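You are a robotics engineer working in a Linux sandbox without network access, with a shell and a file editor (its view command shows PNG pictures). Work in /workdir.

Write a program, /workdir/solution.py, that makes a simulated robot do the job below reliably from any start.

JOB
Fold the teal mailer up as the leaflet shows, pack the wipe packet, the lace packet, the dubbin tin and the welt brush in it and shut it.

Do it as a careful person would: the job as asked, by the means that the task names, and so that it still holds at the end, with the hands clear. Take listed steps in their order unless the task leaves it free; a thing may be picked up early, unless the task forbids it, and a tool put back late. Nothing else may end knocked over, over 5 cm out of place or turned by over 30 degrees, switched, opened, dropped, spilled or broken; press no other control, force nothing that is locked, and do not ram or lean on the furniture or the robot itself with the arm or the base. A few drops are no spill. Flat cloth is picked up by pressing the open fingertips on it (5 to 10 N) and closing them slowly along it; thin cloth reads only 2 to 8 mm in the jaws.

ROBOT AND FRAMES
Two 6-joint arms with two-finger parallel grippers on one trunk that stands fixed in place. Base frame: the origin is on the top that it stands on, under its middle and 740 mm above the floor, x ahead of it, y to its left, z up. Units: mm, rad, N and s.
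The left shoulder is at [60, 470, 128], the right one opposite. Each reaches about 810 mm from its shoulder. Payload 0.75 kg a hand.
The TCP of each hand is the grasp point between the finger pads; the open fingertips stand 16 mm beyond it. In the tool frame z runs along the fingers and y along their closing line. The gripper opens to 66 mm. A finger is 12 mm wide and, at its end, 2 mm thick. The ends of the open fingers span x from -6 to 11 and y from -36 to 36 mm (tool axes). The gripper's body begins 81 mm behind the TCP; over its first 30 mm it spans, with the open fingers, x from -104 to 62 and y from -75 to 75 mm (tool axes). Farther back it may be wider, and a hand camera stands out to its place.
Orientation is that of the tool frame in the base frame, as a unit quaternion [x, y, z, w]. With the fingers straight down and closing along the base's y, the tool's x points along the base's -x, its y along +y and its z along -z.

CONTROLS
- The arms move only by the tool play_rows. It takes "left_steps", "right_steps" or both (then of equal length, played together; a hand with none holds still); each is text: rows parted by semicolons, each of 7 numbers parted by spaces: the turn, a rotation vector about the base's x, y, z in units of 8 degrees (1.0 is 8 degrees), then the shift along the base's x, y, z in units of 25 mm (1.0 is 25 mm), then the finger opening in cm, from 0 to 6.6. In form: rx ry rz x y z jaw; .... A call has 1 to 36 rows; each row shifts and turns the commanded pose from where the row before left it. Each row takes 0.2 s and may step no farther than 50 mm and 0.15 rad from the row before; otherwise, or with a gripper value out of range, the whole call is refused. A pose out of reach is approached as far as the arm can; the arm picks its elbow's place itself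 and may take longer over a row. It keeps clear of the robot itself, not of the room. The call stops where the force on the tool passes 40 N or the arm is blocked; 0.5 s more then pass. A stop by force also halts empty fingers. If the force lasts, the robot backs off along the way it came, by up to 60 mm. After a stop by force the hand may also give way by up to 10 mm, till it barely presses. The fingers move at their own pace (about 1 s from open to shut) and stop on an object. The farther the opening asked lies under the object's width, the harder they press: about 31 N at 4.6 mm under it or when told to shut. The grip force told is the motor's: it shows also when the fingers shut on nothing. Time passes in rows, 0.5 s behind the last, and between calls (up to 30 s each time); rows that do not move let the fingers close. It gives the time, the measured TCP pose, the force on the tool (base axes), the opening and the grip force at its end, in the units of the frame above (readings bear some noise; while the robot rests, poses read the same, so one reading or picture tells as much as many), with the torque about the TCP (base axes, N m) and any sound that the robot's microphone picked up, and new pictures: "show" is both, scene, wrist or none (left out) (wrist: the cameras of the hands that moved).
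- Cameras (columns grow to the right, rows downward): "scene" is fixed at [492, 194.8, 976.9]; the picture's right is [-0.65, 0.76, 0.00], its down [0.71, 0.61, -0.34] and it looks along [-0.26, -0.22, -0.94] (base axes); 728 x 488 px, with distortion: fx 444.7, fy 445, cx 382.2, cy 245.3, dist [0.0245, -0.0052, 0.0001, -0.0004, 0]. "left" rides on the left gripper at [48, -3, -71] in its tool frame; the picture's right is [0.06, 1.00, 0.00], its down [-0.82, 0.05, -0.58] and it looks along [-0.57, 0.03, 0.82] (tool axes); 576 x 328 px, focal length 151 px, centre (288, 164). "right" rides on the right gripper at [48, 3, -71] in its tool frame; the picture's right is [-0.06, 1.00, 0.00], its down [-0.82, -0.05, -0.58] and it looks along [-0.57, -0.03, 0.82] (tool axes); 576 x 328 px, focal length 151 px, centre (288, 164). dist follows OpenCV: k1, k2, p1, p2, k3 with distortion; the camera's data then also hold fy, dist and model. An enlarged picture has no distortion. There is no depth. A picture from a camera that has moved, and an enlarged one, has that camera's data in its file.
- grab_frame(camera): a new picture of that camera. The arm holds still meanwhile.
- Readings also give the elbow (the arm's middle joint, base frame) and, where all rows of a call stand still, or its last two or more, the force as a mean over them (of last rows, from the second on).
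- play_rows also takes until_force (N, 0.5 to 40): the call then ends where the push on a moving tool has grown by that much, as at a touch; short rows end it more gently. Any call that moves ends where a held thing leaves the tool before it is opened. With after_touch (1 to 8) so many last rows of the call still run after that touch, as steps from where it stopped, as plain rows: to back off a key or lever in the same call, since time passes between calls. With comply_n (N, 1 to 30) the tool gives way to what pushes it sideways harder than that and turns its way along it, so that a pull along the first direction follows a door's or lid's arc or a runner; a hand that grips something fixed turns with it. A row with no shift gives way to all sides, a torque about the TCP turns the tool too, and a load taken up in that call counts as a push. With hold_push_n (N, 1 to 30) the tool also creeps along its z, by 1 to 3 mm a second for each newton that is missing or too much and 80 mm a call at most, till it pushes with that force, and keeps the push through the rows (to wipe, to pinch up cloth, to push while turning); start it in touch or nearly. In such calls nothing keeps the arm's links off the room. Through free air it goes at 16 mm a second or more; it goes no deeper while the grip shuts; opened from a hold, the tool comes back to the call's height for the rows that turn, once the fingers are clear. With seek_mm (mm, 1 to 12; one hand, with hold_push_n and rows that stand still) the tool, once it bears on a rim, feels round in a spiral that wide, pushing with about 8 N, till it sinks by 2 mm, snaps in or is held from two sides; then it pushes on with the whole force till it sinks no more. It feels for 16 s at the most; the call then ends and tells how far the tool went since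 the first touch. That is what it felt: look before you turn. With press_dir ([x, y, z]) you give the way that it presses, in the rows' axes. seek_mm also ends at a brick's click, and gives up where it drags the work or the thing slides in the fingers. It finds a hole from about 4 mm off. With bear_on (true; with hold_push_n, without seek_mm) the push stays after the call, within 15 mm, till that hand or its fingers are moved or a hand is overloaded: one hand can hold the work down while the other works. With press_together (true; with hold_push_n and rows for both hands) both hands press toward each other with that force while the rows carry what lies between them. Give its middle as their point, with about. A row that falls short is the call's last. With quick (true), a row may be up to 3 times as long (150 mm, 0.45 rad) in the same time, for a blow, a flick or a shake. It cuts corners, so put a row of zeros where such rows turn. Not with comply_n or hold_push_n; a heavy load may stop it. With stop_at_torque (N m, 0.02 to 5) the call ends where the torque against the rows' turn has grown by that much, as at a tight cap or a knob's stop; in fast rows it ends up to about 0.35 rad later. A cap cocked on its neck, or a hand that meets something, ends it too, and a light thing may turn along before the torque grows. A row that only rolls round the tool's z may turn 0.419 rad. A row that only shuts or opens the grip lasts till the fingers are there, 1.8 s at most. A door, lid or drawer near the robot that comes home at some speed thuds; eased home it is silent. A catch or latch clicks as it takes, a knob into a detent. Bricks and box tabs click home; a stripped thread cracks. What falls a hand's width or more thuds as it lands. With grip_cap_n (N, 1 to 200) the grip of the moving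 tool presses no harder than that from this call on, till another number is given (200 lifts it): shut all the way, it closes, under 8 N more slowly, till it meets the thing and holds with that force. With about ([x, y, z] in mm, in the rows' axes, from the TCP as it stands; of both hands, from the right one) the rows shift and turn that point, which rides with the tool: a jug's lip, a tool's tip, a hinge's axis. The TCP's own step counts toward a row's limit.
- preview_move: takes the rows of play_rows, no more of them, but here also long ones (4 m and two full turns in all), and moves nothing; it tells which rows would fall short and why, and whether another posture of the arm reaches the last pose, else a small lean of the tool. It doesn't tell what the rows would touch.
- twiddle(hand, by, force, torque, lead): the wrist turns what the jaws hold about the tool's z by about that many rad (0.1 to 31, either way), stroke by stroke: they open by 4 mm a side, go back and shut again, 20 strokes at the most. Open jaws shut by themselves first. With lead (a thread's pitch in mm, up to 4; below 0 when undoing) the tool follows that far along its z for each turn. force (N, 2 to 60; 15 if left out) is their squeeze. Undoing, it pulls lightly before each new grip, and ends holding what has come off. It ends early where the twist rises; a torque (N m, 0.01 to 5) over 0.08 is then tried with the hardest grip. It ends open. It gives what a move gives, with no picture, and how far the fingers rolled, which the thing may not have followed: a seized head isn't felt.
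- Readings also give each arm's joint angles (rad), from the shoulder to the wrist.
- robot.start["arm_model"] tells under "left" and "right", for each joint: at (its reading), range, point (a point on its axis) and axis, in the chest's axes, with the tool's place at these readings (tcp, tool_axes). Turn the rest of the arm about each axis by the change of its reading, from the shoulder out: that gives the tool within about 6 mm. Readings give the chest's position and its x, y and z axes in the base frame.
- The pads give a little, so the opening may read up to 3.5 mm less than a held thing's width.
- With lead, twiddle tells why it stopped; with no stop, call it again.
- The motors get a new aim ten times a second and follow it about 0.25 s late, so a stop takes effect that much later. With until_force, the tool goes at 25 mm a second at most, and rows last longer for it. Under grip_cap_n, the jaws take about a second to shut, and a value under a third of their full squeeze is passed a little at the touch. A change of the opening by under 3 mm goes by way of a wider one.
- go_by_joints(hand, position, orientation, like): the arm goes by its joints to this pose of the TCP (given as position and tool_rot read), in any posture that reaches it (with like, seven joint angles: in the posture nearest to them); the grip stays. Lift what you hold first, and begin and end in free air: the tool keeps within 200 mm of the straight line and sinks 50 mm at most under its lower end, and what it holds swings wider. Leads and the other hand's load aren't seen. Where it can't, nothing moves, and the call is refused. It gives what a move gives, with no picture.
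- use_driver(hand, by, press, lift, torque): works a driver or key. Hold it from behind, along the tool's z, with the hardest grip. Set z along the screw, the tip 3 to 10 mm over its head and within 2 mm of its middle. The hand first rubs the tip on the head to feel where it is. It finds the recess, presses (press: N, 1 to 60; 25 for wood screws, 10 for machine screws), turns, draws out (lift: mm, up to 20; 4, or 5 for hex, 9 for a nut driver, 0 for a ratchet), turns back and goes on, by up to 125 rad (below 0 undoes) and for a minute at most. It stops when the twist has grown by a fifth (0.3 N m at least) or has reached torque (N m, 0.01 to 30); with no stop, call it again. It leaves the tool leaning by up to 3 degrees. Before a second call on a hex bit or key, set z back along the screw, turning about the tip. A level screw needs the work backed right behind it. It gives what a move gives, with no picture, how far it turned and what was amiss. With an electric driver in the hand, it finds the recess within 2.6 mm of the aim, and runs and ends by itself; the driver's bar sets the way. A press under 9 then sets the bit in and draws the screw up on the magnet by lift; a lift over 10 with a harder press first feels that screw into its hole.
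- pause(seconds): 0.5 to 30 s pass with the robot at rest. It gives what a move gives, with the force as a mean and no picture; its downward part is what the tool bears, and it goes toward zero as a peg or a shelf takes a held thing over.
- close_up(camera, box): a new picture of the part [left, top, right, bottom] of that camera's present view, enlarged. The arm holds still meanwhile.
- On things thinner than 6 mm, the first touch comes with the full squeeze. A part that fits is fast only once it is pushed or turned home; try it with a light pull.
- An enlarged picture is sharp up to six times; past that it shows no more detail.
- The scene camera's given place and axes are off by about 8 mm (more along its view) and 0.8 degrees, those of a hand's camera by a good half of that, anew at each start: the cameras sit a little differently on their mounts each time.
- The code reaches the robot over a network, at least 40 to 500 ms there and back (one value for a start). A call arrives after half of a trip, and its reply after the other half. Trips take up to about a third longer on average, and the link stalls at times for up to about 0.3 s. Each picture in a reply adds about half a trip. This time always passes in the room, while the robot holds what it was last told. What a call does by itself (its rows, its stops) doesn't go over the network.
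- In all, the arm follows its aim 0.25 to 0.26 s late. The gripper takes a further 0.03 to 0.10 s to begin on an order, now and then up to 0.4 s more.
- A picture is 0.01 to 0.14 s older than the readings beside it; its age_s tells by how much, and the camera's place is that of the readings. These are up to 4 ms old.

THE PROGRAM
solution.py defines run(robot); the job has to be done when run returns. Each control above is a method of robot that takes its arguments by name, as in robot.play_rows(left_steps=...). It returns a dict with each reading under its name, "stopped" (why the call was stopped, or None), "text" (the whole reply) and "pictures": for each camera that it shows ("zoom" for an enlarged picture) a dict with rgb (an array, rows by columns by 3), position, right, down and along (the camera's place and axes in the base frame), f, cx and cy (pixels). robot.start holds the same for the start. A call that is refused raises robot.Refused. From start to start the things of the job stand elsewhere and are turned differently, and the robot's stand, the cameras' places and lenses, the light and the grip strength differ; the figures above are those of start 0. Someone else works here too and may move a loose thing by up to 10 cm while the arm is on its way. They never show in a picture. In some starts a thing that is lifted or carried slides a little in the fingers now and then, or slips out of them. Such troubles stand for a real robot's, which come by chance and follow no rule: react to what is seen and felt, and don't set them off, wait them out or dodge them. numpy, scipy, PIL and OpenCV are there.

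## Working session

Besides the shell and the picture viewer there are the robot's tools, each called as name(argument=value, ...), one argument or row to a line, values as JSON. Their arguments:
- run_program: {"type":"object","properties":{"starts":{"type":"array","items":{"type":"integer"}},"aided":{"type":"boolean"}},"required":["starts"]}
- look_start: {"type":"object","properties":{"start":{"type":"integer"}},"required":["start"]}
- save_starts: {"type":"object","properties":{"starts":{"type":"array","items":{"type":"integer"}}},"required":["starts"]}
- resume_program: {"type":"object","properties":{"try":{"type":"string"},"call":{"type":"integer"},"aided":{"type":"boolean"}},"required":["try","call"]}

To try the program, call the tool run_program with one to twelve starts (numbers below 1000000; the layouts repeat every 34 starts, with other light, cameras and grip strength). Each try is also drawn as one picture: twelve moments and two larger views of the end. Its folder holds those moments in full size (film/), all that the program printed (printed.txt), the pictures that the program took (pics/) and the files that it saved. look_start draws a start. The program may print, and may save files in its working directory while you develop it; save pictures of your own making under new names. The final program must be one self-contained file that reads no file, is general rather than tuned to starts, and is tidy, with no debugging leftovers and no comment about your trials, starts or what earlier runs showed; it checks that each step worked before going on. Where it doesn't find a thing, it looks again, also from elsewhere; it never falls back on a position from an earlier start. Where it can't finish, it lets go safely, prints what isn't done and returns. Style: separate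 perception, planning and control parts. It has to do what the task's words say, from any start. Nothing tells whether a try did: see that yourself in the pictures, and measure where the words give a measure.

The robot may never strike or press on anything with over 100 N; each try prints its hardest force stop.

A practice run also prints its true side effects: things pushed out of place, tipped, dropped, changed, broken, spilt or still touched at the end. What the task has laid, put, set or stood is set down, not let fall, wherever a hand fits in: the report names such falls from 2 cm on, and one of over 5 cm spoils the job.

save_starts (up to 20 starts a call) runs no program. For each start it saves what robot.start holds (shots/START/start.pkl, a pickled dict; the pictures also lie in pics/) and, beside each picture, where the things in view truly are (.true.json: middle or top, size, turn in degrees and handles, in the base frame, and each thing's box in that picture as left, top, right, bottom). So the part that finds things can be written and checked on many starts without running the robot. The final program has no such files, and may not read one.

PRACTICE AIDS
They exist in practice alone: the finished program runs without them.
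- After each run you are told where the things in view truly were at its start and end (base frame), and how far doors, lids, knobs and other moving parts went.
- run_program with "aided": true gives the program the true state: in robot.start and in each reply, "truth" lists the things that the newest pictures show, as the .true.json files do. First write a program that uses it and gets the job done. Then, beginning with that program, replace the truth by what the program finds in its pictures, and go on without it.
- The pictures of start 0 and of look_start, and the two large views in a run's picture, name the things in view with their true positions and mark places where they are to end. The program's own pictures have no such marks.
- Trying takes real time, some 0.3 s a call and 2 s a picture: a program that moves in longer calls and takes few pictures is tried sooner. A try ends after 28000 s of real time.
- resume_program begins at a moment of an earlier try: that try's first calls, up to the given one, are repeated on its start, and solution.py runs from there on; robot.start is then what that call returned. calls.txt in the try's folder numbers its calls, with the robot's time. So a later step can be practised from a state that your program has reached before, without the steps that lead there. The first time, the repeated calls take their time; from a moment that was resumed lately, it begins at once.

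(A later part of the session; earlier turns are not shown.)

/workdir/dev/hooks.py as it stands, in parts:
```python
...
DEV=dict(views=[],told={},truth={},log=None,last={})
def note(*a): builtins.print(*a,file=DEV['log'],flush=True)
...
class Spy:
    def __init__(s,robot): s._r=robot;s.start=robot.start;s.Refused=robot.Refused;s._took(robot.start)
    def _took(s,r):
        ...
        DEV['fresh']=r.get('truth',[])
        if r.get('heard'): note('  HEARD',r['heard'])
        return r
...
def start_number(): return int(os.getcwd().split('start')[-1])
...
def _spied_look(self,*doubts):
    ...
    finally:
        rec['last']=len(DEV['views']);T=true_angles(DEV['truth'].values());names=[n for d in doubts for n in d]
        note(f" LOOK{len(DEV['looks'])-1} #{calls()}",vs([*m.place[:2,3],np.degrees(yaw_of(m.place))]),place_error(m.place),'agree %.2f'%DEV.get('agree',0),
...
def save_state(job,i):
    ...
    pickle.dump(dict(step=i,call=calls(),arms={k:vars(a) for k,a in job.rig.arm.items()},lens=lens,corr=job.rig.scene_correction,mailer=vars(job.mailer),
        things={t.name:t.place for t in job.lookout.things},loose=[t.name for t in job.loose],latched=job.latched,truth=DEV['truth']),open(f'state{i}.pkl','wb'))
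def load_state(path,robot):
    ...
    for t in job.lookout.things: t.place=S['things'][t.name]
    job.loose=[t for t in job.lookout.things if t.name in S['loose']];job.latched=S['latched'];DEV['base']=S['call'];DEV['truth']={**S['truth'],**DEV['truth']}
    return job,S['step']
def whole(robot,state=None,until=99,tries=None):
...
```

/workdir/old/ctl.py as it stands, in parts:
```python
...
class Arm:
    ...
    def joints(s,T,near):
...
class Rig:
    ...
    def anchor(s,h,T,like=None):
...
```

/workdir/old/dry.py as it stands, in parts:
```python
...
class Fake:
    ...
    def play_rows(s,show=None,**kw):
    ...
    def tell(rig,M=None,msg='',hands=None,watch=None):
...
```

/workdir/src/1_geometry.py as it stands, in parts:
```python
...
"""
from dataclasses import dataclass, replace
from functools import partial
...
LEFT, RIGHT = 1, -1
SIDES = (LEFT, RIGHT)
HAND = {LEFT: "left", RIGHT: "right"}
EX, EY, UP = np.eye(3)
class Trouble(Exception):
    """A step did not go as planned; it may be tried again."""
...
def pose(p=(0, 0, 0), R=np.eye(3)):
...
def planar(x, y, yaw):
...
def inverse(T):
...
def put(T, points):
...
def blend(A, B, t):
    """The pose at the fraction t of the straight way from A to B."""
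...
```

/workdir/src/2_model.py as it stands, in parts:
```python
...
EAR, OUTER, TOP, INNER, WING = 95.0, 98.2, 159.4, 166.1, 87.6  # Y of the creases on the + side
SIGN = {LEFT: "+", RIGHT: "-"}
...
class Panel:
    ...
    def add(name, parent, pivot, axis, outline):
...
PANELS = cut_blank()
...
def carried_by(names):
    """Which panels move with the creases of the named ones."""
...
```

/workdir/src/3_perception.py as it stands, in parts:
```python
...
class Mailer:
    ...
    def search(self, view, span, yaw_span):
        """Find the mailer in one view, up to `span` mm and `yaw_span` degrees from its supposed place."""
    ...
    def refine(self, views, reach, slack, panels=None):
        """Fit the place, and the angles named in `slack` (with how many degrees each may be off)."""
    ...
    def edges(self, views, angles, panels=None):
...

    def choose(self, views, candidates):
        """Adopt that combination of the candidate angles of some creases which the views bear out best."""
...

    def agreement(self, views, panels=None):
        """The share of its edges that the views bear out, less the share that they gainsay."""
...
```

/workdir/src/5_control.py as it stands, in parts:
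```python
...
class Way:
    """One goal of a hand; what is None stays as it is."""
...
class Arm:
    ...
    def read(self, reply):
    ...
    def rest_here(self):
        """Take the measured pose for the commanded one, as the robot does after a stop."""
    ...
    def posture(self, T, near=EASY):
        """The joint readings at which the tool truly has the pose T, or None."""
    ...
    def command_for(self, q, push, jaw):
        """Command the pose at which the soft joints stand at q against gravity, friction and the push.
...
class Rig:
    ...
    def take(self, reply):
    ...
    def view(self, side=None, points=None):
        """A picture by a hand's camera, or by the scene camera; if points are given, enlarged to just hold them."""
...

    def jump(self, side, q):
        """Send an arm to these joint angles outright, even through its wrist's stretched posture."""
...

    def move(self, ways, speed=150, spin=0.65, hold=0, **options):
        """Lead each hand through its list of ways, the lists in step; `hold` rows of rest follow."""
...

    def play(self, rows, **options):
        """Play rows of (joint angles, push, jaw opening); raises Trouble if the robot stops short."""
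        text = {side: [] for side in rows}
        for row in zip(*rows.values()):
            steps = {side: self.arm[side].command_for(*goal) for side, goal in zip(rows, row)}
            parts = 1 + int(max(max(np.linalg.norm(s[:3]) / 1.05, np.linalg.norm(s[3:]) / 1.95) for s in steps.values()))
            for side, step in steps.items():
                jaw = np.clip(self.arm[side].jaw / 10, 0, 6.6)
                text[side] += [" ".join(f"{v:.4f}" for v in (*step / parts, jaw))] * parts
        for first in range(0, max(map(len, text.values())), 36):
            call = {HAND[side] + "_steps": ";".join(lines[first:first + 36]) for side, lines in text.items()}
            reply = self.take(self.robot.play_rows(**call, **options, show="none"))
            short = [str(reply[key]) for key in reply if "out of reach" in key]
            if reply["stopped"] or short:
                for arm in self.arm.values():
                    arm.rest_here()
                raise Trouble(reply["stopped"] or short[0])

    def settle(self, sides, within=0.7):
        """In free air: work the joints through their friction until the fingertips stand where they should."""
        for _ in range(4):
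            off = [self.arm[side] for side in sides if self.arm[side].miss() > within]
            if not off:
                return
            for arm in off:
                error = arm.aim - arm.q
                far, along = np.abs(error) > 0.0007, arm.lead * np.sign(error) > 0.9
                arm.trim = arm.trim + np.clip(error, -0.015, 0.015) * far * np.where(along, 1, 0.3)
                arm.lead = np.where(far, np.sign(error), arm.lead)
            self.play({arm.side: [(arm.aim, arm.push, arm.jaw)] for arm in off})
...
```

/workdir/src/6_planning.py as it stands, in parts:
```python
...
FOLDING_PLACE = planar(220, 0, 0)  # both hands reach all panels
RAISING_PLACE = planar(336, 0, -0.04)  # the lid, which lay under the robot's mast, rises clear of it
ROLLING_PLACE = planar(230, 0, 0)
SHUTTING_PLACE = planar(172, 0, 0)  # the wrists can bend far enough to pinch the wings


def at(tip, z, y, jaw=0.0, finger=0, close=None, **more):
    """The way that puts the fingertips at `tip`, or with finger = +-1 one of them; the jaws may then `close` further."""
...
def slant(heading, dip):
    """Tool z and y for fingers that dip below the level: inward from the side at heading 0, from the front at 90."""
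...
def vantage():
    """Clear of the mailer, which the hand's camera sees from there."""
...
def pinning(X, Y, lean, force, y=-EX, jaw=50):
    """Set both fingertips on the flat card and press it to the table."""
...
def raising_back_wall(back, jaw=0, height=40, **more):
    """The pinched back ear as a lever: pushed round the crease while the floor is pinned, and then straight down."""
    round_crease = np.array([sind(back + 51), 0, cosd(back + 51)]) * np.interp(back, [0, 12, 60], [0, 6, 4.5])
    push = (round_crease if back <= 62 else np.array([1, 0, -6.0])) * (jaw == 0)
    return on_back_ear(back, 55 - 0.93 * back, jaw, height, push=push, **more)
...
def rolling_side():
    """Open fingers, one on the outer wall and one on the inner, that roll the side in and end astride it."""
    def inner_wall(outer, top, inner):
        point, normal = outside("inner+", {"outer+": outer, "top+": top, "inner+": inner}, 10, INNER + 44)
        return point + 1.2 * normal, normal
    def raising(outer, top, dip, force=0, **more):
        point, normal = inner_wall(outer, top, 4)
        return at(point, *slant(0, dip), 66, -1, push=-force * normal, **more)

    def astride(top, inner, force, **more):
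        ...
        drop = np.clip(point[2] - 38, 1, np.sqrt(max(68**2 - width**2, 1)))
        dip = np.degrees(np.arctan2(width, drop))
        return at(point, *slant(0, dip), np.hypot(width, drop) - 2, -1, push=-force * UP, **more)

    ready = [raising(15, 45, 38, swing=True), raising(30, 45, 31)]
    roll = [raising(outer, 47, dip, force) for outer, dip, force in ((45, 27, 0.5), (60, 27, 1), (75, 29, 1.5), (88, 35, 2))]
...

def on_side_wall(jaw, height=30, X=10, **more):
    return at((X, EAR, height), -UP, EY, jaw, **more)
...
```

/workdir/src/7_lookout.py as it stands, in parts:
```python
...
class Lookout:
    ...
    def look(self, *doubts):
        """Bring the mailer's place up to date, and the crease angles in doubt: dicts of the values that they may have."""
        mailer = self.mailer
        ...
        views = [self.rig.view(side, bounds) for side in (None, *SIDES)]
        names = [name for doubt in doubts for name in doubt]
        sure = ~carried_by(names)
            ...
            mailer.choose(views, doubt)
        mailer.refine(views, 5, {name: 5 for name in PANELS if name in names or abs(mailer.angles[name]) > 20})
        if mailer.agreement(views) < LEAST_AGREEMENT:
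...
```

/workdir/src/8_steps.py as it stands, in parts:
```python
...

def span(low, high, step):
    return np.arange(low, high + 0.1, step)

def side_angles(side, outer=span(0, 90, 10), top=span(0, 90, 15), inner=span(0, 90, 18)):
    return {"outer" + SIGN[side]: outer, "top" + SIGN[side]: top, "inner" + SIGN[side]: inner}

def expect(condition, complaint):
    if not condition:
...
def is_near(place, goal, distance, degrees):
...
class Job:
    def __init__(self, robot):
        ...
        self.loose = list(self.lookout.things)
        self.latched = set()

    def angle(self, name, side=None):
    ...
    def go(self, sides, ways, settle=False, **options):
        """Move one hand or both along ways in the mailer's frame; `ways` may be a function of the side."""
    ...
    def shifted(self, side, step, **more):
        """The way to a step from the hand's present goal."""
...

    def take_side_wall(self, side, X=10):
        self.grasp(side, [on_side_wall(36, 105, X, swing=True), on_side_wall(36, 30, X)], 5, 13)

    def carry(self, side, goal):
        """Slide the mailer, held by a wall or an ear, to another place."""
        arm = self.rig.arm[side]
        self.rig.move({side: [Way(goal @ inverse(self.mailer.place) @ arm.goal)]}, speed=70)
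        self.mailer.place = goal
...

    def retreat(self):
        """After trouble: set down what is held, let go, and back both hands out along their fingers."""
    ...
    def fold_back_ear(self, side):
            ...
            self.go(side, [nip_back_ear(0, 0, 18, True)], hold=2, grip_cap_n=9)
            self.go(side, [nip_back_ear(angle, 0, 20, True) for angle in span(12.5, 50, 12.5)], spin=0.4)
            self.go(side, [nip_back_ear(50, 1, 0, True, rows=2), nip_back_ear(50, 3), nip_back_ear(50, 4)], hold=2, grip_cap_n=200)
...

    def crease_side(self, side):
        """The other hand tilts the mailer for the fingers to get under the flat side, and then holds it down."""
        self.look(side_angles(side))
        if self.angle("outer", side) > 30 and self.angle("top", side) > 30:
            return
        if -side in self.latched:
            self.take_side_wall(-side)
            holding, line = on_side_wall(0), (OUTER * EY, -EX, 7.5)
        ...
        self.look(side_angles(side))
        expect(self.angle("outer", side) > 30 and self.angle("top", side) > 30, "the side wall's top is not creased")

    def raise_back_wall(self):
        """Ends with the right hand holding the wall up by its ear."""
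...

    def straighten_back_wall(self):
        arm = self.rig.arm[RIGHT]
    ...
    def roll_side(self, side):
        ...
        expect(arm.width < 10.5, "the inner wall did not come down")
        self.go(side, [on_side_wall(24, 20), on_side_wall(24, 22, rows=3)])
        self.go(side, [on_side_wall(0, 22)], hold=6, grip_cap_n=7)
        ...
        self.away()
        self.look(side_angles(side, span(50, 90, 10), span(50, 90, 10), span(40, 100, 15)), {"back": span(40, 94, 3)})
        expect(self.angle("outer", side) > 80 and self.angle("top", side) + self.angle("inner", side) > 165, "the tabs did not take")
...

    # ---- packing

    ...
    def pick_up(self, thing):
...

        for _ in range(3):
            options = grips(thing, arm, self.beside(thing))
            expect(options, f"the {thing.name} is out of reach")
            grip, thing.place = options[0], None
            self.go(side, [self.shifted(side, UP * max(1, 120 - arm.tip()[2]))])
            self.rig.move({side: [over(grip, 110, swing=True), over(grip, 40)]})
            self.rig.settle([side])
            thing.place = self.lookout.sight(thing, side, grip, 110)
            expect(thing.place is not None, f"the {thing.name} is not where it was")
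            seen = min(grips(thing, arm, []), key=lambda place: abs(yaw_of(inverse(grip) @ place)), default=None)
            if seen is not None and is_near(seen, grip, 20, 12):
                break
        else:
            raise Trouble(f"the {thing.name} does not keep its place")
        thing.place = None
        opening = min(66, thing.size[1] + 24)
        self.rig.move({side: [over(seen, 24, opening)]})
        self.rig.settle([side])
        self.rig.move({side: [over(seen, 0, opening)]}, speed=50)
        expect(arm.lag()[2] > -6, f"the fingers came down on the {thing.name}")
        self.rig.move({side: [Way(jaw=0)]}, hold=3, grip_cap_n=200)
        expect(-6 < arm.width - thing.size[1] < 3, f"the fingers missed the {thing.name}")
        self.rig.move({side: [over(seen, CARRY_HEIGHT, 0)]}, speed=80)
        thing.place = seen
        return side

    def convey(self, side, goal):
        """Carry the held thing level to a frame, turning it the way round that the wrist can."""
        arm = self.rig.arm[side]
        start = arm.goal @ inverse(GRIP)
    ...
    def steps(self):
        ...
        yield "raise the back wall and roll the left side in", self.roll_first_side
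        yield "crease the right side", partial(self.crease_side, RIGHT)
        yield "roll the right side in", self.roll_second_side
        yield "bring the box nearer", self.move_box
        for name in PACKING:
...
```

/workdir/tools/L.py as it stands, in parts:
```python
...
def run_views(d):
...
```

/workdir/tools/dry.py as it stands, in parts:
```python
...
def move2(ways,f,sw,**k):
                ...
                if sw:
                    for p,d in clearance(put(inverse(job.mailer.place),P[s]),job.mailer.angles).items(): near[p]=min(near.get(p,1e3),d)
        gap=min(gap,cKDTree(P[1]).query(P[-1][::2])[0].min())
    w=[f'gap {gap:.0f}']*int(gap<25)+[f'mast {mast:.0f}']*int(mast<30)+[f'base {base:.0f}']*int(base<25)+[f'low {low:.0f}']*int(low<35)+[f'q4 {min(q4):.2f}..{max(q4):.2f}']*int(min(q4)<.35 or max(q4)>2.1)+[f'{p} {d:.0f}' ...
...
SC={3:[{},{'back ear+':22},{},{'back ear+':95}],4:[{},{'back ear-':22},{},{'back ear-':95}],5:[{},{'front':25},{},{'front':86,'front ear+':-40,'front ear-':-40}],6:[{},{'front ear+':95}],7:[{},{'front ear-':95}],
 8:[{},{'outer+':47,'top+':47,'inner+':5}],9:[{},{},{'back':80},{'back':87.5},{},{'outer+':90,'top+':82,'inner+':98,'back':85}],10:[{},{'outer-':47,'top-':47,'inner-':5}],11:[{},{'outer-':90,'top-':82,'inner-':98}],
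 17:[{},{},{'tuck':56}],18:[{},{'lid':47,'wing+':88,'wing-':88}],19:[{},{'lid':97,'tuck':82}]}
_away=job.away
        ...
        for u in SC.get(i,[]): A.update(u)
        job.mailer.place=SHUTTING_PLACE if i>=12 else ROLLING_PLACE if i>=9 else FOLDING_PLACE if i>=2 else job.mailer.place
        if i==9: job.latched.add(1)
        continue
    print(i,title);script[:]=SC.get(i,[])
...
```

```bash
cd /workdir/tools; python3 - <<'E'
from sub import *
# choose from listed options
between(V,"    def choose(self, views, candidates):","    def agreement(",'''    def choose(self, views, options):
        """Adopt that one of the options, each giving the angles of some creases, which the views bear out best."""
        panels = carried_by(options[0])

        def support(angles):
            return sum(edges.support(view) for view, edges in zip(views, self.edges(views, angles, panels)))

        self.angles = max((dict(self.angles, **option) for option in options), key=support)

''')
sub(K,'''and the crease angles in doubt: dicts of the values that they may have."""''','''and the crease angles in doubt; a doubt lists the options for some of them."""''')
sub(K,"names = [name for doubt in doubts for name in doubt]","names = [name for doubt in doubts for name in doubt[0]]")
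sub(K,"mailer.refine(views, 5, {name: 5 for name in PANELS if name in names or abs(mailer.angles[name]) > 20})","mailer.refine(views, 5, {name: 5 if name in names else 2 for name in PANELS if name in names or abs(mailer.angles[name]) > 20})")
sub(H,"names=[n for d in doubts for n in d]","names=[n for d in doubts for n in d[0]]")
between(S,"def span(low, high, step):","def expect(",'''def anywhere(name, low, high, step):
    return [{name: angle} for angle in np.arange(low, high + 0.1, step)]


def side_shapes(side):
    """How a side may stand: flat, more or less creased, or rolled in."""
    shapes = [(outer, min(bend, 50), max(bend - 50, 0)) for outer, bend in product(range(0, 81, 10), range(0, 121, 12))]
    return [{name + SIGN[side]: angle for name, angle in zip(("outer", "top", "inner"), shape)} for shape in shapes + [(90, 81, 99)]]


''')
s=open(S).read()
import re
s=re.sub(r'\{("[a-z ]+"(?: \+ (?:SIGN\[side\]|sign))?): span\(([^)]*)\)\}',r'anywhere(\1, \2)',s)
s=s.replace('side_angles(side, span(50, 90, 10), span(50, 90, 10), span(40, 100, 15))','side_shapes(side)').replace('side_angles(','side_shapes(')
s=s.replace('for angle in span(12.5, 50, 12.5)','for angle in (12.5, 25, 37.5, 50)')
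open(S,'w').write(s)
sub(S,'''        if self.angle("outer", side) > 30 and self.angle("top", side) > 30:
            return
''','''        if self.is_creased(side):
            return
''')
sub(S,'''expect(self.angle("outer", side) > 30 and self.angle("top", side) > 30, "the side wall's top is not creased")''','''expect(self.is_creased(side), "the side wall's top is not creased")''')
sub(S,'''    def crease_side(self, side):''','''    def is_creased(self, side):
        return self.angle("outer", side) > 30 and self.angle("top", side) + self.angle("inner", side) > 30

    def is_rolled(self, side):
        return self.angle("outer", side) > 84 and self.angle("top", side) + self.angle("inner", side) > 160

    def crease_side(self, side):''')
sub(S,'''        if -side in self.latched:
            self.take_side_wall(-side)''','''        if self.is_rolled(-side):
            self.take_side_wall(-side)''')
sub(S,"        self.latched = set()\n","")
between(S,"    def raise_back_wall(self):","    def straighten_back_wall",'''    def bring(self, goal):
        """Slide the mailer to a place, held by its left side wall or, until that stands, by its front wall."""
        self.look()
        if is_near(self.mailer.place, goal, 6, 3):
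            return
        side = LEFT if self.is_rolled(LEFT) else RIGHT
        self.take_side_wall(LEFT, -5) if side == LEFT else self.take_front_wall(RIGHT)
        self.rig.move({side: [Way(goal @ inverse(self.mailer.place) @ self.rig.arm[side].goal)]}, speed=70)
        self.mailer.place = goal
        self.rig.settle([side])
        self.let_go(side, 30)
        self.away(side)
        self.look()
        expect(is_near(self.mailer.place, goal, 9, 5), "the mailer did not get to its place")

    def raise_back_wall(self):
        """Ends with the right hand holding the wall up by its ear."""
        self.go(LEFT, pinning(-14, 42, (-0.05, -0.05), 18, EY - EX, 40), hold=1)
        self.look(anywhere("back", 0, 60, 3))
        start = self.angle("back")
        self.grasp(RIGHT, [raising_back_wall(start, 30, 100, swing=True), raising_back_wall(start, 30)], 0.3, 6)
        self.go(RIGHT, [raising_back_wall(back) for back in (*np.linspace(start, 62, 9)[1:], 65)], speed=40, grip_cap_n=20)
        self.go(LEFT, [self.shifted(LEFT, 6 * UP, rows=2), self.shifted(LEFT, (15, 15, 40)), self.shifted(LEFT, (25, 45, 125)), vantage()])
        self.go(RIGHT, [raising_back_wall(back) for back in (72, 78)], speed=40)
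        self.mailer.angles["back"] = 72
        self.straighten_back_wall()

''')
between(S,"    def carry(self, side, goal):","    def retreat(self):","")
between(S,"        self.go(side, [on_side_wall(24, 20), on_side_wall(24, 22, rows=3)])","    # ---- packing",'''        for _ in range(3):
            self.go(side, [on_side_wall(24, 20), on_side_wall(24, 26, rows=3)])
            self.go(side, [on_side_wall(0, 26)], hold=6, grip_cap_n=7)
            self.go(side, [on_side_wall(0, 24, push=-14 * UP, rows=5)], hold=3)
            self.go(side, [on_side_wall(0, 20, rows=2), on_side_wall(26, 20)], hold=2, grip_cap_n=200)
            if self.rig.clicks >= clicks + 2:
                break
        self.go(side, [on_side_wall(26, 90)])
        self.let_go(-side, 26)
        self.away()
        self.look(side_shapes(side), anywhere("back", 40, 94, 3))
        expect(self.is_rolled(side), "the tabs did not take")

    def roll_first_side(self):
        self.look(side_shapes(LEFT), anywhere("back", 0, 90, 3))
        if not self.is_rolled(LEFT):
            self.bring(RAISING_PLACE)
            self.raise_back_wall()
            self.roll_side(LEFT)

    def roll_second_side(self):
        self.look(side_shapes(RIGHT))
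        if not self.is_rolled(RIGHT):
            self.take_side_wall(LEFT)
            self.go(LEFT, [Way(push=-12 * UP, rows=2)])
            self.look()
            self.roll_side(RIGHT)

''')
sub(S,'''        arm = self.rig.arm[side]
        ready, roll = rolling_side()''','''        arm, clicks = self.rig.arm[side], self.rig.clicks
        ready, roll = rolling_side()''')
sub(S,'''        yield "crease the right side"''','''        yield "bring the mailer back", partial(self.bring, ROLLING_PLACE)
        yield "crease the right side"''')
sub(S,'"bring the box nearer", self.move_box','"bring the box nearer", partial(self.bring, SHUTTING_PLACE)')
sub(S,"def take_side_wall(self, side, X=10):","def take_side_wall(self, side, X=-5):")
sub(S,"self.take_side_wall(LEFT, -5) if side == LEFT else self.take_front_wall(RIGHT)","(self.take_side_wall if side == LEFT else self.take_front_wall)(side)")
sub(P,"def on_side_wall(jaw, height=30, X=10, **more):","def on_side_wall(jaw, height=30, X=-5, **more):")
sub(P,'''"inner+": inner}, 10, INNER + 44)''','''"inner+": inner}, -5, INNER + 44)''')
sub(P,"np.array([1, 0, -6.0])","np.array([1.5, 0, -8])")
sub(P,"ready = [raising(15, 45, 38, swing=True), raising(30, 45, 31)]","ready = [Way(pose(60 * UP) @ raising(15, 45, 38).pose, 66, swing=True), raising(15, 45, 38), raising(30, 45, 31)]")
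# go on after a spurious stop
between(C,"    def jump(self, side, q):","    def move(self, ways",'''    def anchor(self, side, command, like):
        """Give an arm its commanded pose outright, which it reaches by its joints."""
        try:
            self.take(self.robot.go_by_joints(
                hand=HAND[side],
                position=command[:3, 3].tolist(),
                orientation=Rotation.from_matrix(command[:3, :3]).as_quat().tolist(),
                like=np.insert(like, 2, 0).tolist(),
            ))
        except self.robot.Refused as refusal:
            self.give_up(str(refusal))

    def give_up(self, why):
        for arm in self.arm.values():
            arm.rest_here()
        raise Trouble(why)

    def jump(self, side, q):
        """Send an arm to these joint angles, even through its wrist's stretched posture."""
        arm = self.arm[side]
        arm.trim = np.zeros(6)
        arm.command_for(q, np.zeros(4), arm.jaw)
        self.anchor(side, arm.command, q)
        arm.adrift = False

''')
between(C,"    def play(self, rows, **options):","    def settle(",'''    def play(self, rows, **options):
        """Play rows of (joint angles, push, jaw opening); raises Trouble if the robot stops short."""
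        commands = [{side: arm.command for side, arm in self.arm.items()}]
        text = {side: [] for side in rows}
        for row in zip(*rows.values()):
            steps = {side: self.arm[side].command_for(*goal) for side, goal in zip(rows, row)}
            parts = 1 + int(max(max(np.linalg.norm(s[:3]) / 1.05, np.linalg.norm(s[3:]) / 1.95) for s in steps.values()))
            for side, step in steps.items():
                jaw = np.clip(self.arm[side].jaw / 10, 0, 6.6)
                text[side] += [" ".join(f"{v:.4f}" for v in (*step / parts, jaw))] * parts
            before = commands[-1]
            commands += [{side: blend(before[side], arm.command, (i + 1) / parts) for side, arm in self.arm.items()} for i in range(parts)]
        done = 0
        while done < len(commands) - 1:
            call = {HAND[side] + "_steps": ";".join(lines[done:done + 36]) for side, lines in text.items()}
            reply = self.take(self.robot.play_rows(**call, **options, show="none"))
            lost = re.search(r"row (\\d+) \\((\\w+) hand\\): the held thing left", reply["stopped"] or "")
            short = [str(reply[key]) for key in reply if "out of reach" in key]
            if lost and any(arm.name == lost[2] and arm.jaw > 0 for arm in self.arm.values()):
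                # Card has only slid along fingers that were not meant to hold it: take both commands up again.
                done += int(lost[1])
                for side in sorted(SIDES, key=lambda side: side in rows):
                    self.anchor(side, commands[done][side], self.arm[side].q)
            elif reply["stopped"] or short:
                self.give_up(reply["stopped"] or short[0])
            else:
                done += 36

''')
sub(G,'from dataclasses import','import re\nfrom dataclasses import')
sub(H,",latched=job.latched","")
sub(H,"job.latched=S['latched'];","")
sub(H,"        if r.get('heard'):","        if r.get('stopped'): note('  STOP',r['stopped'][:70])\n        if r.get('heard'):")
s=open('dry.py').read()
s=s.replace("        if i==9: job.latched.add(1)\n","")
s=s.replace("9:[{},{},{'back':80},{'back':87.5},{},{'outer+':90,'top+':82,'inner+':98,'back':85}],10:[{},{'outer-':47,'top-':47,'inner-':5}],11:[{},{'outer-':90,'top-':82,'inner-':98}],","9:[{},{},{},{},{'back':80},{'back':87.5},{'outer+':90,'top+':82,'inner+':98,'back':85}],11:[{},{'outer-':47,'top-':47,'inner-':5}],12:[{},{},{'outer-':90,'top-':82,'inner-':98}],")
s=s.replace("17:[{},{},{'tuck':56}],18:","18:[{},{},{'tuck':56}],19:").replace(",19:[{},{'lid':97",",20:[{},{'lid':97").replace("if i>=12 else ROLLING_PLACE if i>=9","if i>=13 else ROLLING_PLACE if i>=10 else RAISING_PLACE if i>=9")
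open('dry.py','w').write(s)
E
grep -n "span(" ../src/8_steps.py; ONLY="(9,10,11,12,13)" python3 dry.py 0
cat > ../dev/e.py <<'E'
@dev
def run(robot):
    n=start_number()
    if n==6:
        job,_=load_state('/workdir/runs/060_start6/state2.pkl',robot);job.away();job.look()
        press = pinning(0, 110, (0.25, 0), 8, EY);job.go(SIDES,press);P=job.mailer.place
        for t in (.25,.5,.75,1):
            job.mailer.place=blend(P,FOLDING_PLACE,t);job.go(SIDES,[press[-1]],speed=50,spin=.25);job.rig.view();tell(job.rig,job.mailer.place,'  seen')
        for f in (6,4,2,0):
            job.go(SIDES,[replace(press[-1],push=-f*UP,rows=2)]);job.rig.view();tell(job.rig,job.mailer.place,'  seen')
    else:
        job,_=load_state('/workdir/runs/060_start3/state9.pkl',robot);job.mailer.place=planar(258,-26,np.radians(-19));job.mailer.angles.update({'back':85,'outer+':90,'top+':81,'inner+':99})
        DEV['base']=340
        for k,a in job.rig.arm.items(): a.read(DEV['pose']);a.rest_here();a.jaw=66
        save_state(job,10);whole(robot,'state10.pkl',tries=2)
E
grep -n -E "^ *(335|336|337|338|339|340)\b" ../runs/060_start3/calls.txt | cut -c1-100
```

```text
9 raise the back wall and roll the left side in
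   bring:218 swing r jump
   raise_back_wall:229 swing l jump
   raise_back_wall:232 swing r mast 27
   raise_back_wall:232 r mast 29
   raise_back_wall:233 r gap 17
   raise_back_wall:234 l gap 17
   roll_side:254 l low 33
   roll_side:255 l low 34
10 bring the mailer back
   bring:218 swing l tuck 10
11 crease the right side
   crease_side:196 swing l tuck 10
   crease_side:203 r low 34
   crease_side:204 r low 33
12 roll the right side in
   roll_second_side:285 swing l tuck 10
   roll_side:254 r low 33
   roll_side:255 r low 34
13 bring the box nearer
   bring:218 swing l tuck 10
335:335 583.1 s play_rows
336:336 584.4 s play_rows
337:337 586.4 s play_rows
338:338 586.7 s close_up
339:339 587.1 s close_up
340:340 587.5 s close_up
```

```bash
cd /workdir/tools; python3 - <<'E'
from sub import *
sub(P,"def on_side_wall(jaw, height=30, X=-5, **more):\n    return at((X, EAR, height), -UP, EY, jaw, **more)","def on_side_wall(jaw, height=30, X=0, **more):\n    return at((X, EAR, height), -UP + OFF_LID, EY, jaw, **more)")
sub(P,'''"inner+": inner}, -5, INNER + 44)''','''"inner+": inner}, 0, INNER + 44)''')
sub(P,"        return at(point, *slant(0, dip), 66, -1, push=-force * normal, **more)","        z, y = slant(0, dip)\n        return at(point, z + OFF_LID, y, 66, -1, push=-force * normal, **more)")
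sub(P,"""        dip = np.degrees(np.arctan2(width, drop))
        return at(point, *slant(0, dip), np.hypot""","""        z, y = slant(0, np.degrees(np.arctan2(width, drop)))
        return at(point, z + OFF_LID, y, np.hypot""")
sub(P,"SHUTTING_PLACE = planar(172, 0, 0)  # the wrists can bend far enough to pinch the wings\n","SHUTTING_PLACE = planar(172, 0, 0)  # the wrists can bend far enough to pinch the wings\nOFF_LID = -0.2 * EX  # added to the fingers' direction, it leans a hand away from the open lid\n")
sub(S,"def take_side_wall(self, side, X=-5):","def take_side_wall(self, side, X=0):")
s=open('dry.py').read()
s=s.replace("""                if sw:
                    for p,d in clearance(put(inverse(job.mailer.place),P[s]),job.mailer.angles).items()""","""                if 1:
                    for p,d in clearance(put(inverse(job.mailer.place),P[s] if sw else P[s][:len(BODY)]),job.mailer.angles).items()""")
open('dry.py','w').write(s)
s=open('../dev/e.py').read()
s=s.replace("340","337").replace("DEV['pose']","robot.start")
open('../dev/e.py','w').write(s)
E
ONLY="(9,10,11,12,13,14,16,18)" python3 dry.py 3; cd ..; ./mk
```

```text
9 raise the back wall and roll the left side in
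   bring:218 swing r jump
   raise_back_wall:229 swing l jump
   raise_back_wall:229 l inner+ 0
   raise_back_wall:232 swing r mast 27
   raise_back_wall:232 r mast 29
   raise_back_wall:233 r gap 17
   raise_back_wall:234 l gap 17 inner+ 0
   roll_side:254 l low 30
   roll_side:255 l low 31 inner+ 0
   roll_side:257 l inner+ 0
   roll_side:258 l inner+ 0
   roll_side:263 l inner+ 0
   roll_side:264 l inner+ 0
   roll_side:265 l inner+ 0
   roll_side:266 l inner+ 0
   roll_side:263 l inner+ 0
   roll_side:264 l inner+ 0
   roll_side:265 l inner+ 0
   roll_side:266 l inner+ 0
   roll_side:263 l inner+ 0
   roll_side:264 l inner+ 0
   roll_side:265 l inner+ 0
   roll_side:266 l inner+ 0
   roll_side:269 l inner+ 13
10 bring the mailer back
   bring:219 l lid 0 tuck 0 wing+ 0
11 crease the right side
   crease_side:203 r low 34
   crease_side:204 r low 33
   crease_side:206 r lid 10 wing- 7
12 roll the right side in
   roll_side:254 r low 30
   roll_side:255 r low 31 inner- 0
   roll_side:257 r inner- 0
   roll_side:258 r inner- 0
   roll_side:263 r inner- 0
   roll_side:264 r inner- 0
   roll_side:265 r inner- 0
   roll_side:266 r inner- 0
   roll_side:263 r inner- 0
   roll_side:264 r inner- 0
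   roll_side:265 r inner- 0
   roll_side:266 r inner- 0
   roll_side:263 r inner- 0
   roll_side:264 r inner- 0
   roll_side:265 r inner- 0
   roll_side:266 r inner- 0
   roll_side:269 r inner- 13
13 bring the box nearer
   bring:219 l lid 0 tuck 2 wing+ 0
14 pack the wipe packet
    put wipe packet [166. -30.   3.]
16 pack the dubbin tin
    put dubbin tin [166. -30.  20.]
18 fold the tuck flap
```

resume_program(
  try="060_start6",
  call=58,
  aided=true,
)

```text
start 6: the program ran to its end; ended at 100 s after 22 calls; force stops 0; side effects: none; picture: runs/061_start6/film.png
truly, at the start (base frame, mm): teal mailer middle [288.0, -25.0, 2.0], turned 63.0 degrees; wipe packet middle [99.0, 292.0, 9.0], turned -105.0 degrees; teal mailer inside top [285.0, -23.0, 3.0], turned 63.0 degrees; lace packet middle [228.0, 354.0, 9.0], turned 157.0 degrees; dubbin tin middle [73.0, -241.0, 9.0], turned 135.0 degrees; welt brush middle [225.0, -353.0, 10.0], turned 163.0 degrees; teal mailer right outer wall middle [347.0, 90.0, 2.0], turned to -0.0 degrees (shut 90.0, open 0.0); teal mailer right wall top middle [363.0, 120.0, 2.0], turned to 0.0 degrees (shut 90.0, open 0.0); teal mailer right inner wall middle [378.0, 150.0, 2.0], turned to 0.0 degrees (shut 90.0, open 0.0); teal mailer right back ear middle [265.0, 123.0, 2.0], turned to 0.0 degrees (shut 90.0, open 0.0); teal mailer right front ear middle [422.0, 43.0, 2.0], turned to -0.0 degrees (shut 90.0, open 0.0); teal mailer back wall middle [209.0, 16.0, 2.0], turned to -0.0 degrees (shut 90.0, open 0.0); teal mailer right lid wing middle [180.0, 154.0, 2.0], turned to 0.0 degrees (shut 90.0, open 0.0); teal mailer left front ear middle [312.0, -173.0, 2.0], turned to -0.0 degrees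 (shut 90.0, open 0.0); teal mailer front wall middle [368.0, -66.0, 2.0], turned to 0.0 degrees (shut 90.0, open 0.0); teal mailer left outer wall middle [229.0, -140.0, 2.0], turned to -0.0 degrees (shut 90.0, open 0.0)
truly, at the end (base frame, mm): teal mailer middle [254.0, -10.0, 2.0], turned 75.0 degrees; wipe packet middle [99.0, 292.0, 9.0], turned -105.0 degrees; teal mailer inside top [250.0, -9.0, 3.0], turned 75.0 degrees; lace packet middle [228.0, 354.0, 9.0], turned 157.0 degrees; welt brush middle [225.0, -353.0, 10.0], turned 163.0 degrees; teal mailer left outer wall middle [221.0, -135.0, 2.0], turned to -0.0 degrees (shut 90.0, open 0.0); teal mailer right back ear middle [200.0, 129.0, 2.0], turned to 0.0 degrees (shut 90.0, open 0.0); teal mailer left wall top middle [212.0, -168.0, 2.0], turned to 0.4 degrees (shut 90.0, open 0.0); teal mailer left back ear middle [138.0, -105.0, 2.0], turned to 0.0 degrees (shut 90.0, open 0.0); teal mailer right outer wall middle [287.0, 114.0, 2.0], turned to 0.0 degrees (shut 90.0, open 0.0); teal mailer left inner wall middle [204.0, -200.0, 2.0], turned to -0.0 degrees (shut 90.0, open 0.0); teal mailer right wall top middle [296.0, 147.0, 2.0], turned to 0.3 degrees (shut 90.0, open 0.0); teal mailer back wall middle [168.0, 13.0, 2.0], turned to 0.0 degrees (shut 90.0, open 0.0); teal mailer left front ear middle [308.0, -150.0, 2.0], turned to 0.0 degrees (shut 90.0, open 0.0); teal mailer right lid wing middle [110.0, 142.0, 2.0], turned to 0.0 degrees (shut 90.0, open 0.0); teal mailer right inner wall middle [305.0, 179.0, 2.0], turned to -0.0 degrees (shut 90.0, open 0.0)
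truly, parts that move: teal mailer right outer wall turns from 90 (shut) to 0 (open) degrees: -0 at the start, -0 to -0 on the way, 0 at the end; teal mailer right wall top turns from 90 (shut) to 0 (open) degrees: 0 at the start, 0 to 0.3 on the way, 0.3 at the end; teal mailer right inner wall turns from 90 (shut) to 0 (open) degrees: 0 at the start, 0 to 0 on the way, -0 at the end; teal mailer right back ear turns from 90 (shut) to 0 (open) degrees: 0 at the start, 0 to 0 on the way, 0 at the end; teal mailer right front ear turns from 90 (shut) to 0 (open) degrees: -0 at the start, -0 to -0 on the way, 0 at the end; teal mailer back wall turns from 90 (shut) to 0 (open) degrees: -0 at the start, -0 to -0 on the way, 0 at the end; teal mailer right lid wing turns from 90 (shut) to 0 (open) degrees: 0 at the start, 0 to 0 on the way, 0 at the end; teal mailer left front ear turns from 90 (shut) to 0 (open) degrees: -0 at the start, -0 to -0 on the way, 0 at the end
```

resume_program(
  try="060_start3",
  call=337,
  aided=true,
)

```text
start 3: the program ran to its end; ended at 948 s after 248 calls; force stops 0; side effects: none; picture: runs/062_start3/film.png
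truly, at the start (base frame, mm): teal mailer middle [362.0, 10.0, 2.0], turned 106.0 degrees; wipe packet middle [382.0, 429.0, 9.0], turned 127.0 degrees; teal mailer inside top [358.0, 9.0, 3.0], turned 106.0 degrees; lace packet middle [366.0, 320.0, 9.0], turned 166.0 degrees; dubbin tin middle [418.0, -331.0, 9.0], turned 132.0 degrees; welt brush middle [201.0, -234.0, 10.0], turned -21.0 degrees; teal mailer right inner wall middle [307.0, 198.0, 2.0], turned to 0.0 degrees (shut 90.0, open 0.0); teal mailer right wall top middle [316.0, 166.0, 2.0], turned to 0.0 degrees (shut 90.0, open 0.0); teal mailer right front ear middle [413.0, 151.0, 2.0], turned to -0.0 degrees (shut 90.0, open 0.0); teal mailer right outer wall middle [326.0, 134.0, 2.0], turned to -0.0 degrees (shut 90.0, open 0.0); teal mailer right back ear middle [244.0, 101.0, 2.0], turned to 0.0 degrees (shut 90.0, open 0.0); teal mailer left back ear middle [311.0, -131.0, 2.0], turned to 0.0 degrees (shut 90.0, open 0.0); teal mailer left lid wing middle [222.0, -145.0, 2.0], turned to 0.0 degrees (shut 90.0, open 0.0); teal mailer back wall middle [276.0, -15.0, 2.0], turned to -0.0 degrees (shut 90.0, open 0.0); teal mailer lid middle [192.0, -40.0, 2.0], turned to -0.0 degrees (shut 90.0, open 0.0); teal mailer front wall middle [448.0, 35.0, 2.0], turned to 0.0 degrees (shut 90.0, open 0.0)
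truly, at the end (base frame, mm): teal mailer middle [178.0, 21.0, 2.0], turned 95.0 degrees; wipe packet middle [172.0, -11.0, 12.0], turned 3.0 degrees; teal mailer inside top [174.0, 21.0, 3.0], turned 95.0 degrees; lace packet middle [168.0, 50.0, 12.0], turned -176.0 degrees; dubbin tin middle [175.0, -9.0, 29.0], turned -165.0 degrees; welt brush middle [173.0, 51.0, 30.0], turned 5.0 degrees; teal mailer right lid wing middle [98.0, 125.0, 120.0], turned to 0.3 degrees (shut 90.0, open 0.0); teal mailer left lid wing middle [116.0, -93.0, 120.0], turned to 0.9 degrees (shut 90.0, open 0.0); teal mailer right wall top middle [171.0, 116.0, 63.0], turned to 87.1 degrees (shut 90.0, open 0.0); teal mailer right outer wall middle [170.0, 120.0, 32.0], turned to 89.5 degrees (shut 90.0, open 0.0); teal mailer right inner wall middle [171.0, 112.0, 33.0], turned to 92.2 degrees (shut 90.0, open 0.0); teal mailer left wall top middle [186.0, -74.0, 63.0], turned to 78.3 degrees (shut 90.0, open 0.0); teal mailer right back ear middle [135.0, 113.0, 33.0], turned to 89.5 degrees (shut 90.0, open 0.0); teal mailer left outer wall middle [186.0, -77.0, 32.0], turned to 89.6 degrees (shut 90.0, open 0.0); teal mailer left back ear middle [150.0, -76.0, 33.0], turned to 89.5 degrees (shut 90.0, open 0.0); teal mailer left inner wall middle [185.0, -70.0, 34.0], turned to 100.9 degrees (shut 90.0, open 0.0)
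truly, parts that move: teal mailer right inner wall turns from 90 (shut) to 0 (open) degrees: 0 at the start, 0 to 110.6 on the way, 92.2 at the end; teal mailer right wall top turns from 90 (shut) to 0 (open) degrees: 0 at the start, 0 to 98.1 on the way, 87.1 at the end; teal mailer right front ear turns from 90 (shut) to 0 (open) degrees: -0 at the start, -78.8 to 131.7 on the way, 89.5 at the end; teal mailer right outer wall turns from 90 (shut) to 0 (open) degrees: -0 at the start, -0 to 90 on the way, 89.5 at the end; teal mailer right back ear turns from 90 (shut) to 0 (open) degrees: 0 at the start, 0 to 89.8 on the way, 89.5 at the end; teal mailer left back ear turns from 90 (shut) to 0 (open) degrees: 0 at the start, 0 to 105.8 on the way, 89.5 at the end; teal mailer left lid wing turns from 90 (shut) to 0 (open) degrees: 0 at the start, 0 to 1.9 on the way, 0.9 at the end; teal mailer back wall turns from 90 (shut) to 0 (open) degrees: -0 at the start, -0.3 to 92 on the way, 83.9 at the end
```

```bash
cd /workdir; cut -c1-170 runs/061_start6/log.txt; cut -c1-170 runs/062_start3/log.txt
```

```text
 LOOK0 #63 (292 -22 -27) err(4.3 2.9 0.4) agree 0.87 cpu1
 run:1907 #64 t89 l(-2 109 5) e(-2 -1 0) F(4 -2 12) w50 r(-1 -110 6) e(-1 -0 1) F(0 -1 20) w50 | (288 -25 2) -27 
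 run:1909 #65 t90 l(4 114 6) e(4 4 1) F(6 -4 6) w50 r(1 -109 6) e(1 1 1) F(0 6 8) w49 | (283 -23 2) -25 
  seen #66 t90 l(4 114 6) e(4 4 1) F(6 -4 6) w50 r(1 -109 6) e(1 1 1) F(0 6 8) w49
 run:1909 #67 t92 l(4 116 5) e(4 6 0) F(5 -3 6) w50 r(3 -109 6) e(3 1 1) F(2 4 9) w50 | (275 -20 2) -22 
  seen #68 t92 l(4 116 5) e(4 6 0) F(5 -3 6) w50 r(3 -109 6) e(3 1 1) F(2 4 9) w50
 run:1909 #69 t94 l(7 116 5) e(7 6 0) F(5 -1 7) w50 r(3 -110 6) e(3 -0 1) F(2 4 8) w50 | (265 -16 2) -19 
  seen #70 t94 l(7 116 5) e(7 6 0) F(5 -1 7) w50 r(3 -110 6) e(3 -0 1) F(2 4 8) w50
 run:1909 #71 t95 l(9 115 5) e(9 5 0) F(5 -4 7) w50 r(5 -113 6) e(5 -3 1) F(2 2 11) w50 | (256 -11 2) -15 
  seen #72 t95 l(9 115 5) e(9 5 0) F(5 -4 7) w50 r(5 -113 6) e(5 -3 1) F(2 2 11) w50
 run:1911 #73 t96 l(3 113 5) e(3 3 0) F(1 2 2) w50 r(5 -112 6) e(5 -2 1) F(2 -3 3) w50 | (255 -11 2) -15 
  seen #74 t96 l(3 113 5) e(3 3 0) F(1 2 2) w50 r(5 -112 6) e(5 -2 1) F(2 -3 3) w50
 run:1911 #75 t98 l(-0 110 7) e(-0 -0 2) F(-0 2 0) w50 r(-1 -109 7) e(-1 1 2) F(0 -2 -2) w50 | (254 -10 2) -15 
  seen #76 t98 l(-0 110 7) e(-0 -0 2) F(-0 2 0) w50 r(-1 -109 7) e(-1 1 2) F(0 -2 -2) w50
 run:1911 #77 t99 l(0 108 8) e(0 -2 3) F(0 1 -0) w50 r(-1 -108 7) e(-1 2 2) F(-0 -2 -1) w50
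  seen #78 t99 l(0 108 8) e(0 -2 3) F(0 1 -0) w50 r(-1 -108 7) e(-1 2 2) F(-0 -2 -1) w50
 run:1911 #79 t100 l(1 107 9) e(1 -3 4) F(0 -1 -0) w50 r(0 -107 8) e(0 3 3) F(0 0 -0) w50
  seen #80 t100 l(1 107 9) e(1 -3 4) F(0 -1 -0) w50 r(0 -107 8) e(0 3 3) F(0 0 -0) w50
END t=100 real=56 cpu=3
STEP 10 bring the mailer back #337 t579
 LOOK0 #340 (260 -25 -18) err(-1.4 -1.9 0.0) agree 0.94 back=83/-0 top+=81/70 inner+=99/107 cpu1
 grasp:1379 #346 t589 l(-0 94 29) e(-0 -1 -1) F(-0 -0 -2) w36 | (261 -23 2) -18  back=82 bear+=90 bear-=89 front=89 fear+=90 fear-=91 inner+=107 outer+=90 top+=70
 grasp:1380 #347 t591 l(-1 94 29) e(-1 -1 -1) F(1 -0 -1) w8 | (260 -25 2) -18  inner+=110
 LOOK1 #359 (229 1 -1) err(-1.1 -1.5 0.3) agree 0.90 top+=81/69 inner+=99/110 cpu1
STEP 11 crease the right side #359 t604
 LOOK2 #362 (229 1 -1) err(-1.0 -1.4 0.3) agree 0.90 top+=81/69 inner+=99/110 outer-=1/0 top-=-0/0 inner-=-0/0 cpu2
 grasp:1379 #367 t616 l(-1 94 30) e(-1 -1 0) F(3 -4 -1) w36 | (230 2 2) -1 
 grasp:1380 #368 t618 l(-1 94 31) e(-1 -1 1) F(2 -4 -1) w8
 crease_side:1523 #373 t623 l(-0 98 32) e(-0 -0 -1) F(1 -0 1) w8 | (231 3 16) -1 7
 crease_side:1524 #379 t634 r(9 -236 15) e(1 1 1) F(1 -0 -3) w0 | (230 4 14) -1 7
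 crease_side:1525 #380 t636 r(12 -214 12) e(4 -4 -1) F(-1 -9 2) w0 | (231 5 13) 0 7
 crease_side:1526 #381 t637 l(-0 96 31) e(-0 1 1) F(-1 1 23) w8 | (230 4 2) -1  inner-=6 outer-=11 top-=7
 crease_side:1527 #383 t648 r(7 -155 139) e(-1 1 0) F(2 3 -0) w0 | (231 4 2) -1  inner+=108 inner-=9 outer-=72 top+=72 top-=38
 LOOK3 #390 (229 1 -1) err(-1.6 -1.9 0.2) agree 0.89 top+=81/72 inner+=99/107 outer-=47/46 top-=41/38 inner-=5/9 cpu2
STEP 12 roll the right side in #390 t657
 LOOK4 #393 (229 1 -1) err(-1.6 -1.8 0.2) agree 0.88 top+=81/72 inner+=99/107 outer-=47/46 top-=41/38 inner-=4/9 cpu2
 grasp:1379 #398 t670 l(-0 95 29) e(-0 0 -1) F(3 -4 -0) w36 | (231 3 2) -1  outer-=46
 grasp:1380 #399 t672 l(0 96 29) e(0 1 -1) F(1 -2 -0) w8 | (231 4 2) -1 
 roll_second_:1607 #400 t674 l(0 96 29) e(0 1 -1) F(0 -3 18) w8
 LOOK5 #403 (229 3 -0) err(-1.5 -0.6 0.5) agree 0.72 top+=81/73 inner+=99/107 cpu1
 roll_side:1575 #406 t681 r(0 -181 52) e(0 0 0) F(2 1 -2) w66 inner+=107 top+=74
 roll_side:1576 #407 t688 r(0 -90 25) e(0 1 4) F(1 2 3) w20 inner-=78 outer-=90 top-=86
 roll_side:1578 #408 t690 r(-1 -91 24) e(-1 4 4) F(-1 -1 2) w22
 roll_side:1579 #409 t692 r(-0 -94 24) e(-0 1 4) F(-2 -6 7) w8 | (232 6 2) -1  inner-=111 top-=69
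 roll_side:1584 #410 t694 r(-2 -93 26) e(-2 2 -0) F(0 2 -4) w24 inner-=100
 roll_side:1585 #411 t697 r(-2 -93 28) e(-2 2 2) F(-1 -1 -0) w12 inner-=106
 roll_side:1586 #412 t700 r(-3 -94 17) e(-3 1 -7) F(1 6 7) w9 inner-=109 top-=71
 roll_side:1587 #413 t702 r(-4 -92 19) e(-4 3 -1) F(-0 1 -2) w26 inner+=105 inner-=107 top+=75
 roll_side:1584 #414 t703 r(-4 -93 25) e(-4 2 -1) F(-0 1 -2) w24
 roll_side:1585 #415 t707 r(-3 -94 27) e(-3 1 1) F(2 1 1) w8
 roll_side:1586 #416 t709 r(-2 -94 26) e(-2 1 2) F(-1 1 20) w9 inner-=103 top-=77
 roll_side:1587 #417 t711 r(-3 -91 27) e(-3 4 7) F(-0 -1 -1) w26
 roll_side:1584 #418 t713 r(-4 -93 29) e(-4 2 3) F(-1 -1 -2) w24
 roll_side:1585 #419 t716 r(-4 -94 30) e(-4 1 4) F(-2 -3 -1) w9 | (232 6 2) 0 
 roll_side:1586 #420 t718 r(-4 -95 18) e(-4 0 -6) F(2 7 8) w9 inner-=101 top-=79
 roll_side:1587 #421 t720 r(-5 -92 21) e(-5 3 1) F(0 1 -1) w26
 roll_side:1590 #422 t722 r(-4 -93 90) e(-4 2 0) F(0 0 -1) w26
 LOOK6 #429 (230 4 -0) err(-1.5 -1.3 -0.4) agree 0.86 back=84/83 top+=81/76 outer-=90/90 top-=81/78 inner-=99/101 cpu2
STEP 13 bring the box nearer #429 t729
 LOOK7 #432 (230 4 -0) err(-1.5 -1.3 -0.4) agree 0.86 top+=81/76 cpu1
 grasp:1379 #436 t740 l(0 95 30) e(0 0 -0) F(3 -4 -1) w36 | (232 5 2) 0  inner+=103
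 grasp:1380 #437 t742 l(-0 96 30) e(-0 1 0) F(2 -3 0) w8 | (232 6 2) 0 
 LOOK8 #446 (173 1 0) err(-1.4 -1.1 0.4) agree 0.86 cpu1
STEP 14 pack the wipe packet #446 t751
 LOOK9 #449 (173 1 0) err(-1.5 -1.2 0.4) agree 0.86 cpu1
 pick_up:1629 #450 t756 l(21 249 192) e(0 -0 1) F(-0 1 -2) w66 | (174 2 2) 0 
 SPOT v30 wipe packet 0.80 (380 425 0) true (382 429 9) dyaw -0 tilt 0
 SPOT v31 wipe packet 0.78 (166 -21 3) true (166 -28 12) dyaw -1 tilt 0
STEP 15 pack the lace packet #472 t794
 LOOK10 #475 (173 1 0) err(-1.5 -1.2 0.4) agree 0.86 cpu1
 pick_up:1629 #476 t797 l(19 249 193) e(-1 -1 2) F(-0 -1 -2) w66
 SPOT v35 lace packet 0.72 (365 317 0) true (366 320 9) dyaw 0 tilt 0
 SPOT v36 lace packet 0.40 (166 31 3) true (166 33 12) dyaw 0 tilt 0
STEP 16 pack the dubbin tin #501 t833
 LOOK11 #504 (172 1 0) err(-1.6 -1.9 0.4) agree 0.86 cpu1
 pick_up:1629 #505 t836 r(71 -248 195) e(-2 0 4) F(-1 -0 -2) w66 | (174 3 2) 0 
 SPOT v40 dubbin tin 0.68 (418 -330 0) true (418 -331 9) dyaw 48 tilt 0
 SPOT v41 dubbin tin 0.51 (168 -28 20) true (170 -27 29) dyaw -12 tilt 0
STEP 17 pack the welt brush #527 t869
 LOOK12 #530 (172 1 0) err(-1.6 -1.9 0.5) agree 0.86 cpu1
 pick_up:1629 #531 t871 r(19 -248 194) e(-0 2 3) F(0 1 -2) w64
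 SPOT v45 welt brush 0.73 (139 -280 0) true (139 -279 10) dyaw 0 tilt 0
 SPOT v46 welt brush 0.13 (167 32 20) true (171 33 30) dyaw 0 tilt 0
pack the welt brush: the welt brush does not lie where it was put
 LOOK13 #566 (172 1 0) err(-1.7 -1.9 0.4) agree 0.86 cpu1
 SPOT v50 welt brush 0.22 (202 30 0) true (171 33 30) dyaw -5 tilt 0
 SPOT v51 welt brush 0.25 (202 10 0) true (171 33 30) dyaw 0 tilt 0
 SPOT v52 welt brush 0.36 (198 60 0) true (171 33 30) dyaw 1 tilt 0
 pick_up:1629 #571 t926 l(43 328 201) e(2 -1 -0) F(-1 1 -1) w66
  HEARD click, click
 SPOT v53 welt brush 0.00 (228 36 0) true (173 51 30) dyaw -35 tilt 0
pack the welt brush: the welt brush is not where it was
GAVE UP at 17 pack the welt brush
END t=948 real=537 cpu=25
```

```bash
cd /workdir/tools; python3 - <<'E'
from L import *
D=run_views('/workdir/runs/062_start3')
fs=[D['views'][i]['file'] for i in (31,36,41,46,30,45)]
print(fs[0],[cv2.imread(f).shape for f in fs])
os.system('python3 mont.py /workdir/view/a.png 2 0.8 '+' '.join(fs))
E
```

```text
/workdir/runs/062_start3/pics/521_zoom.png [(328, 576, 3), (328, 576, 3), (328, 576, 3), (328, 576, 3), (328, 576, 3), (328, 576, 3)]
```

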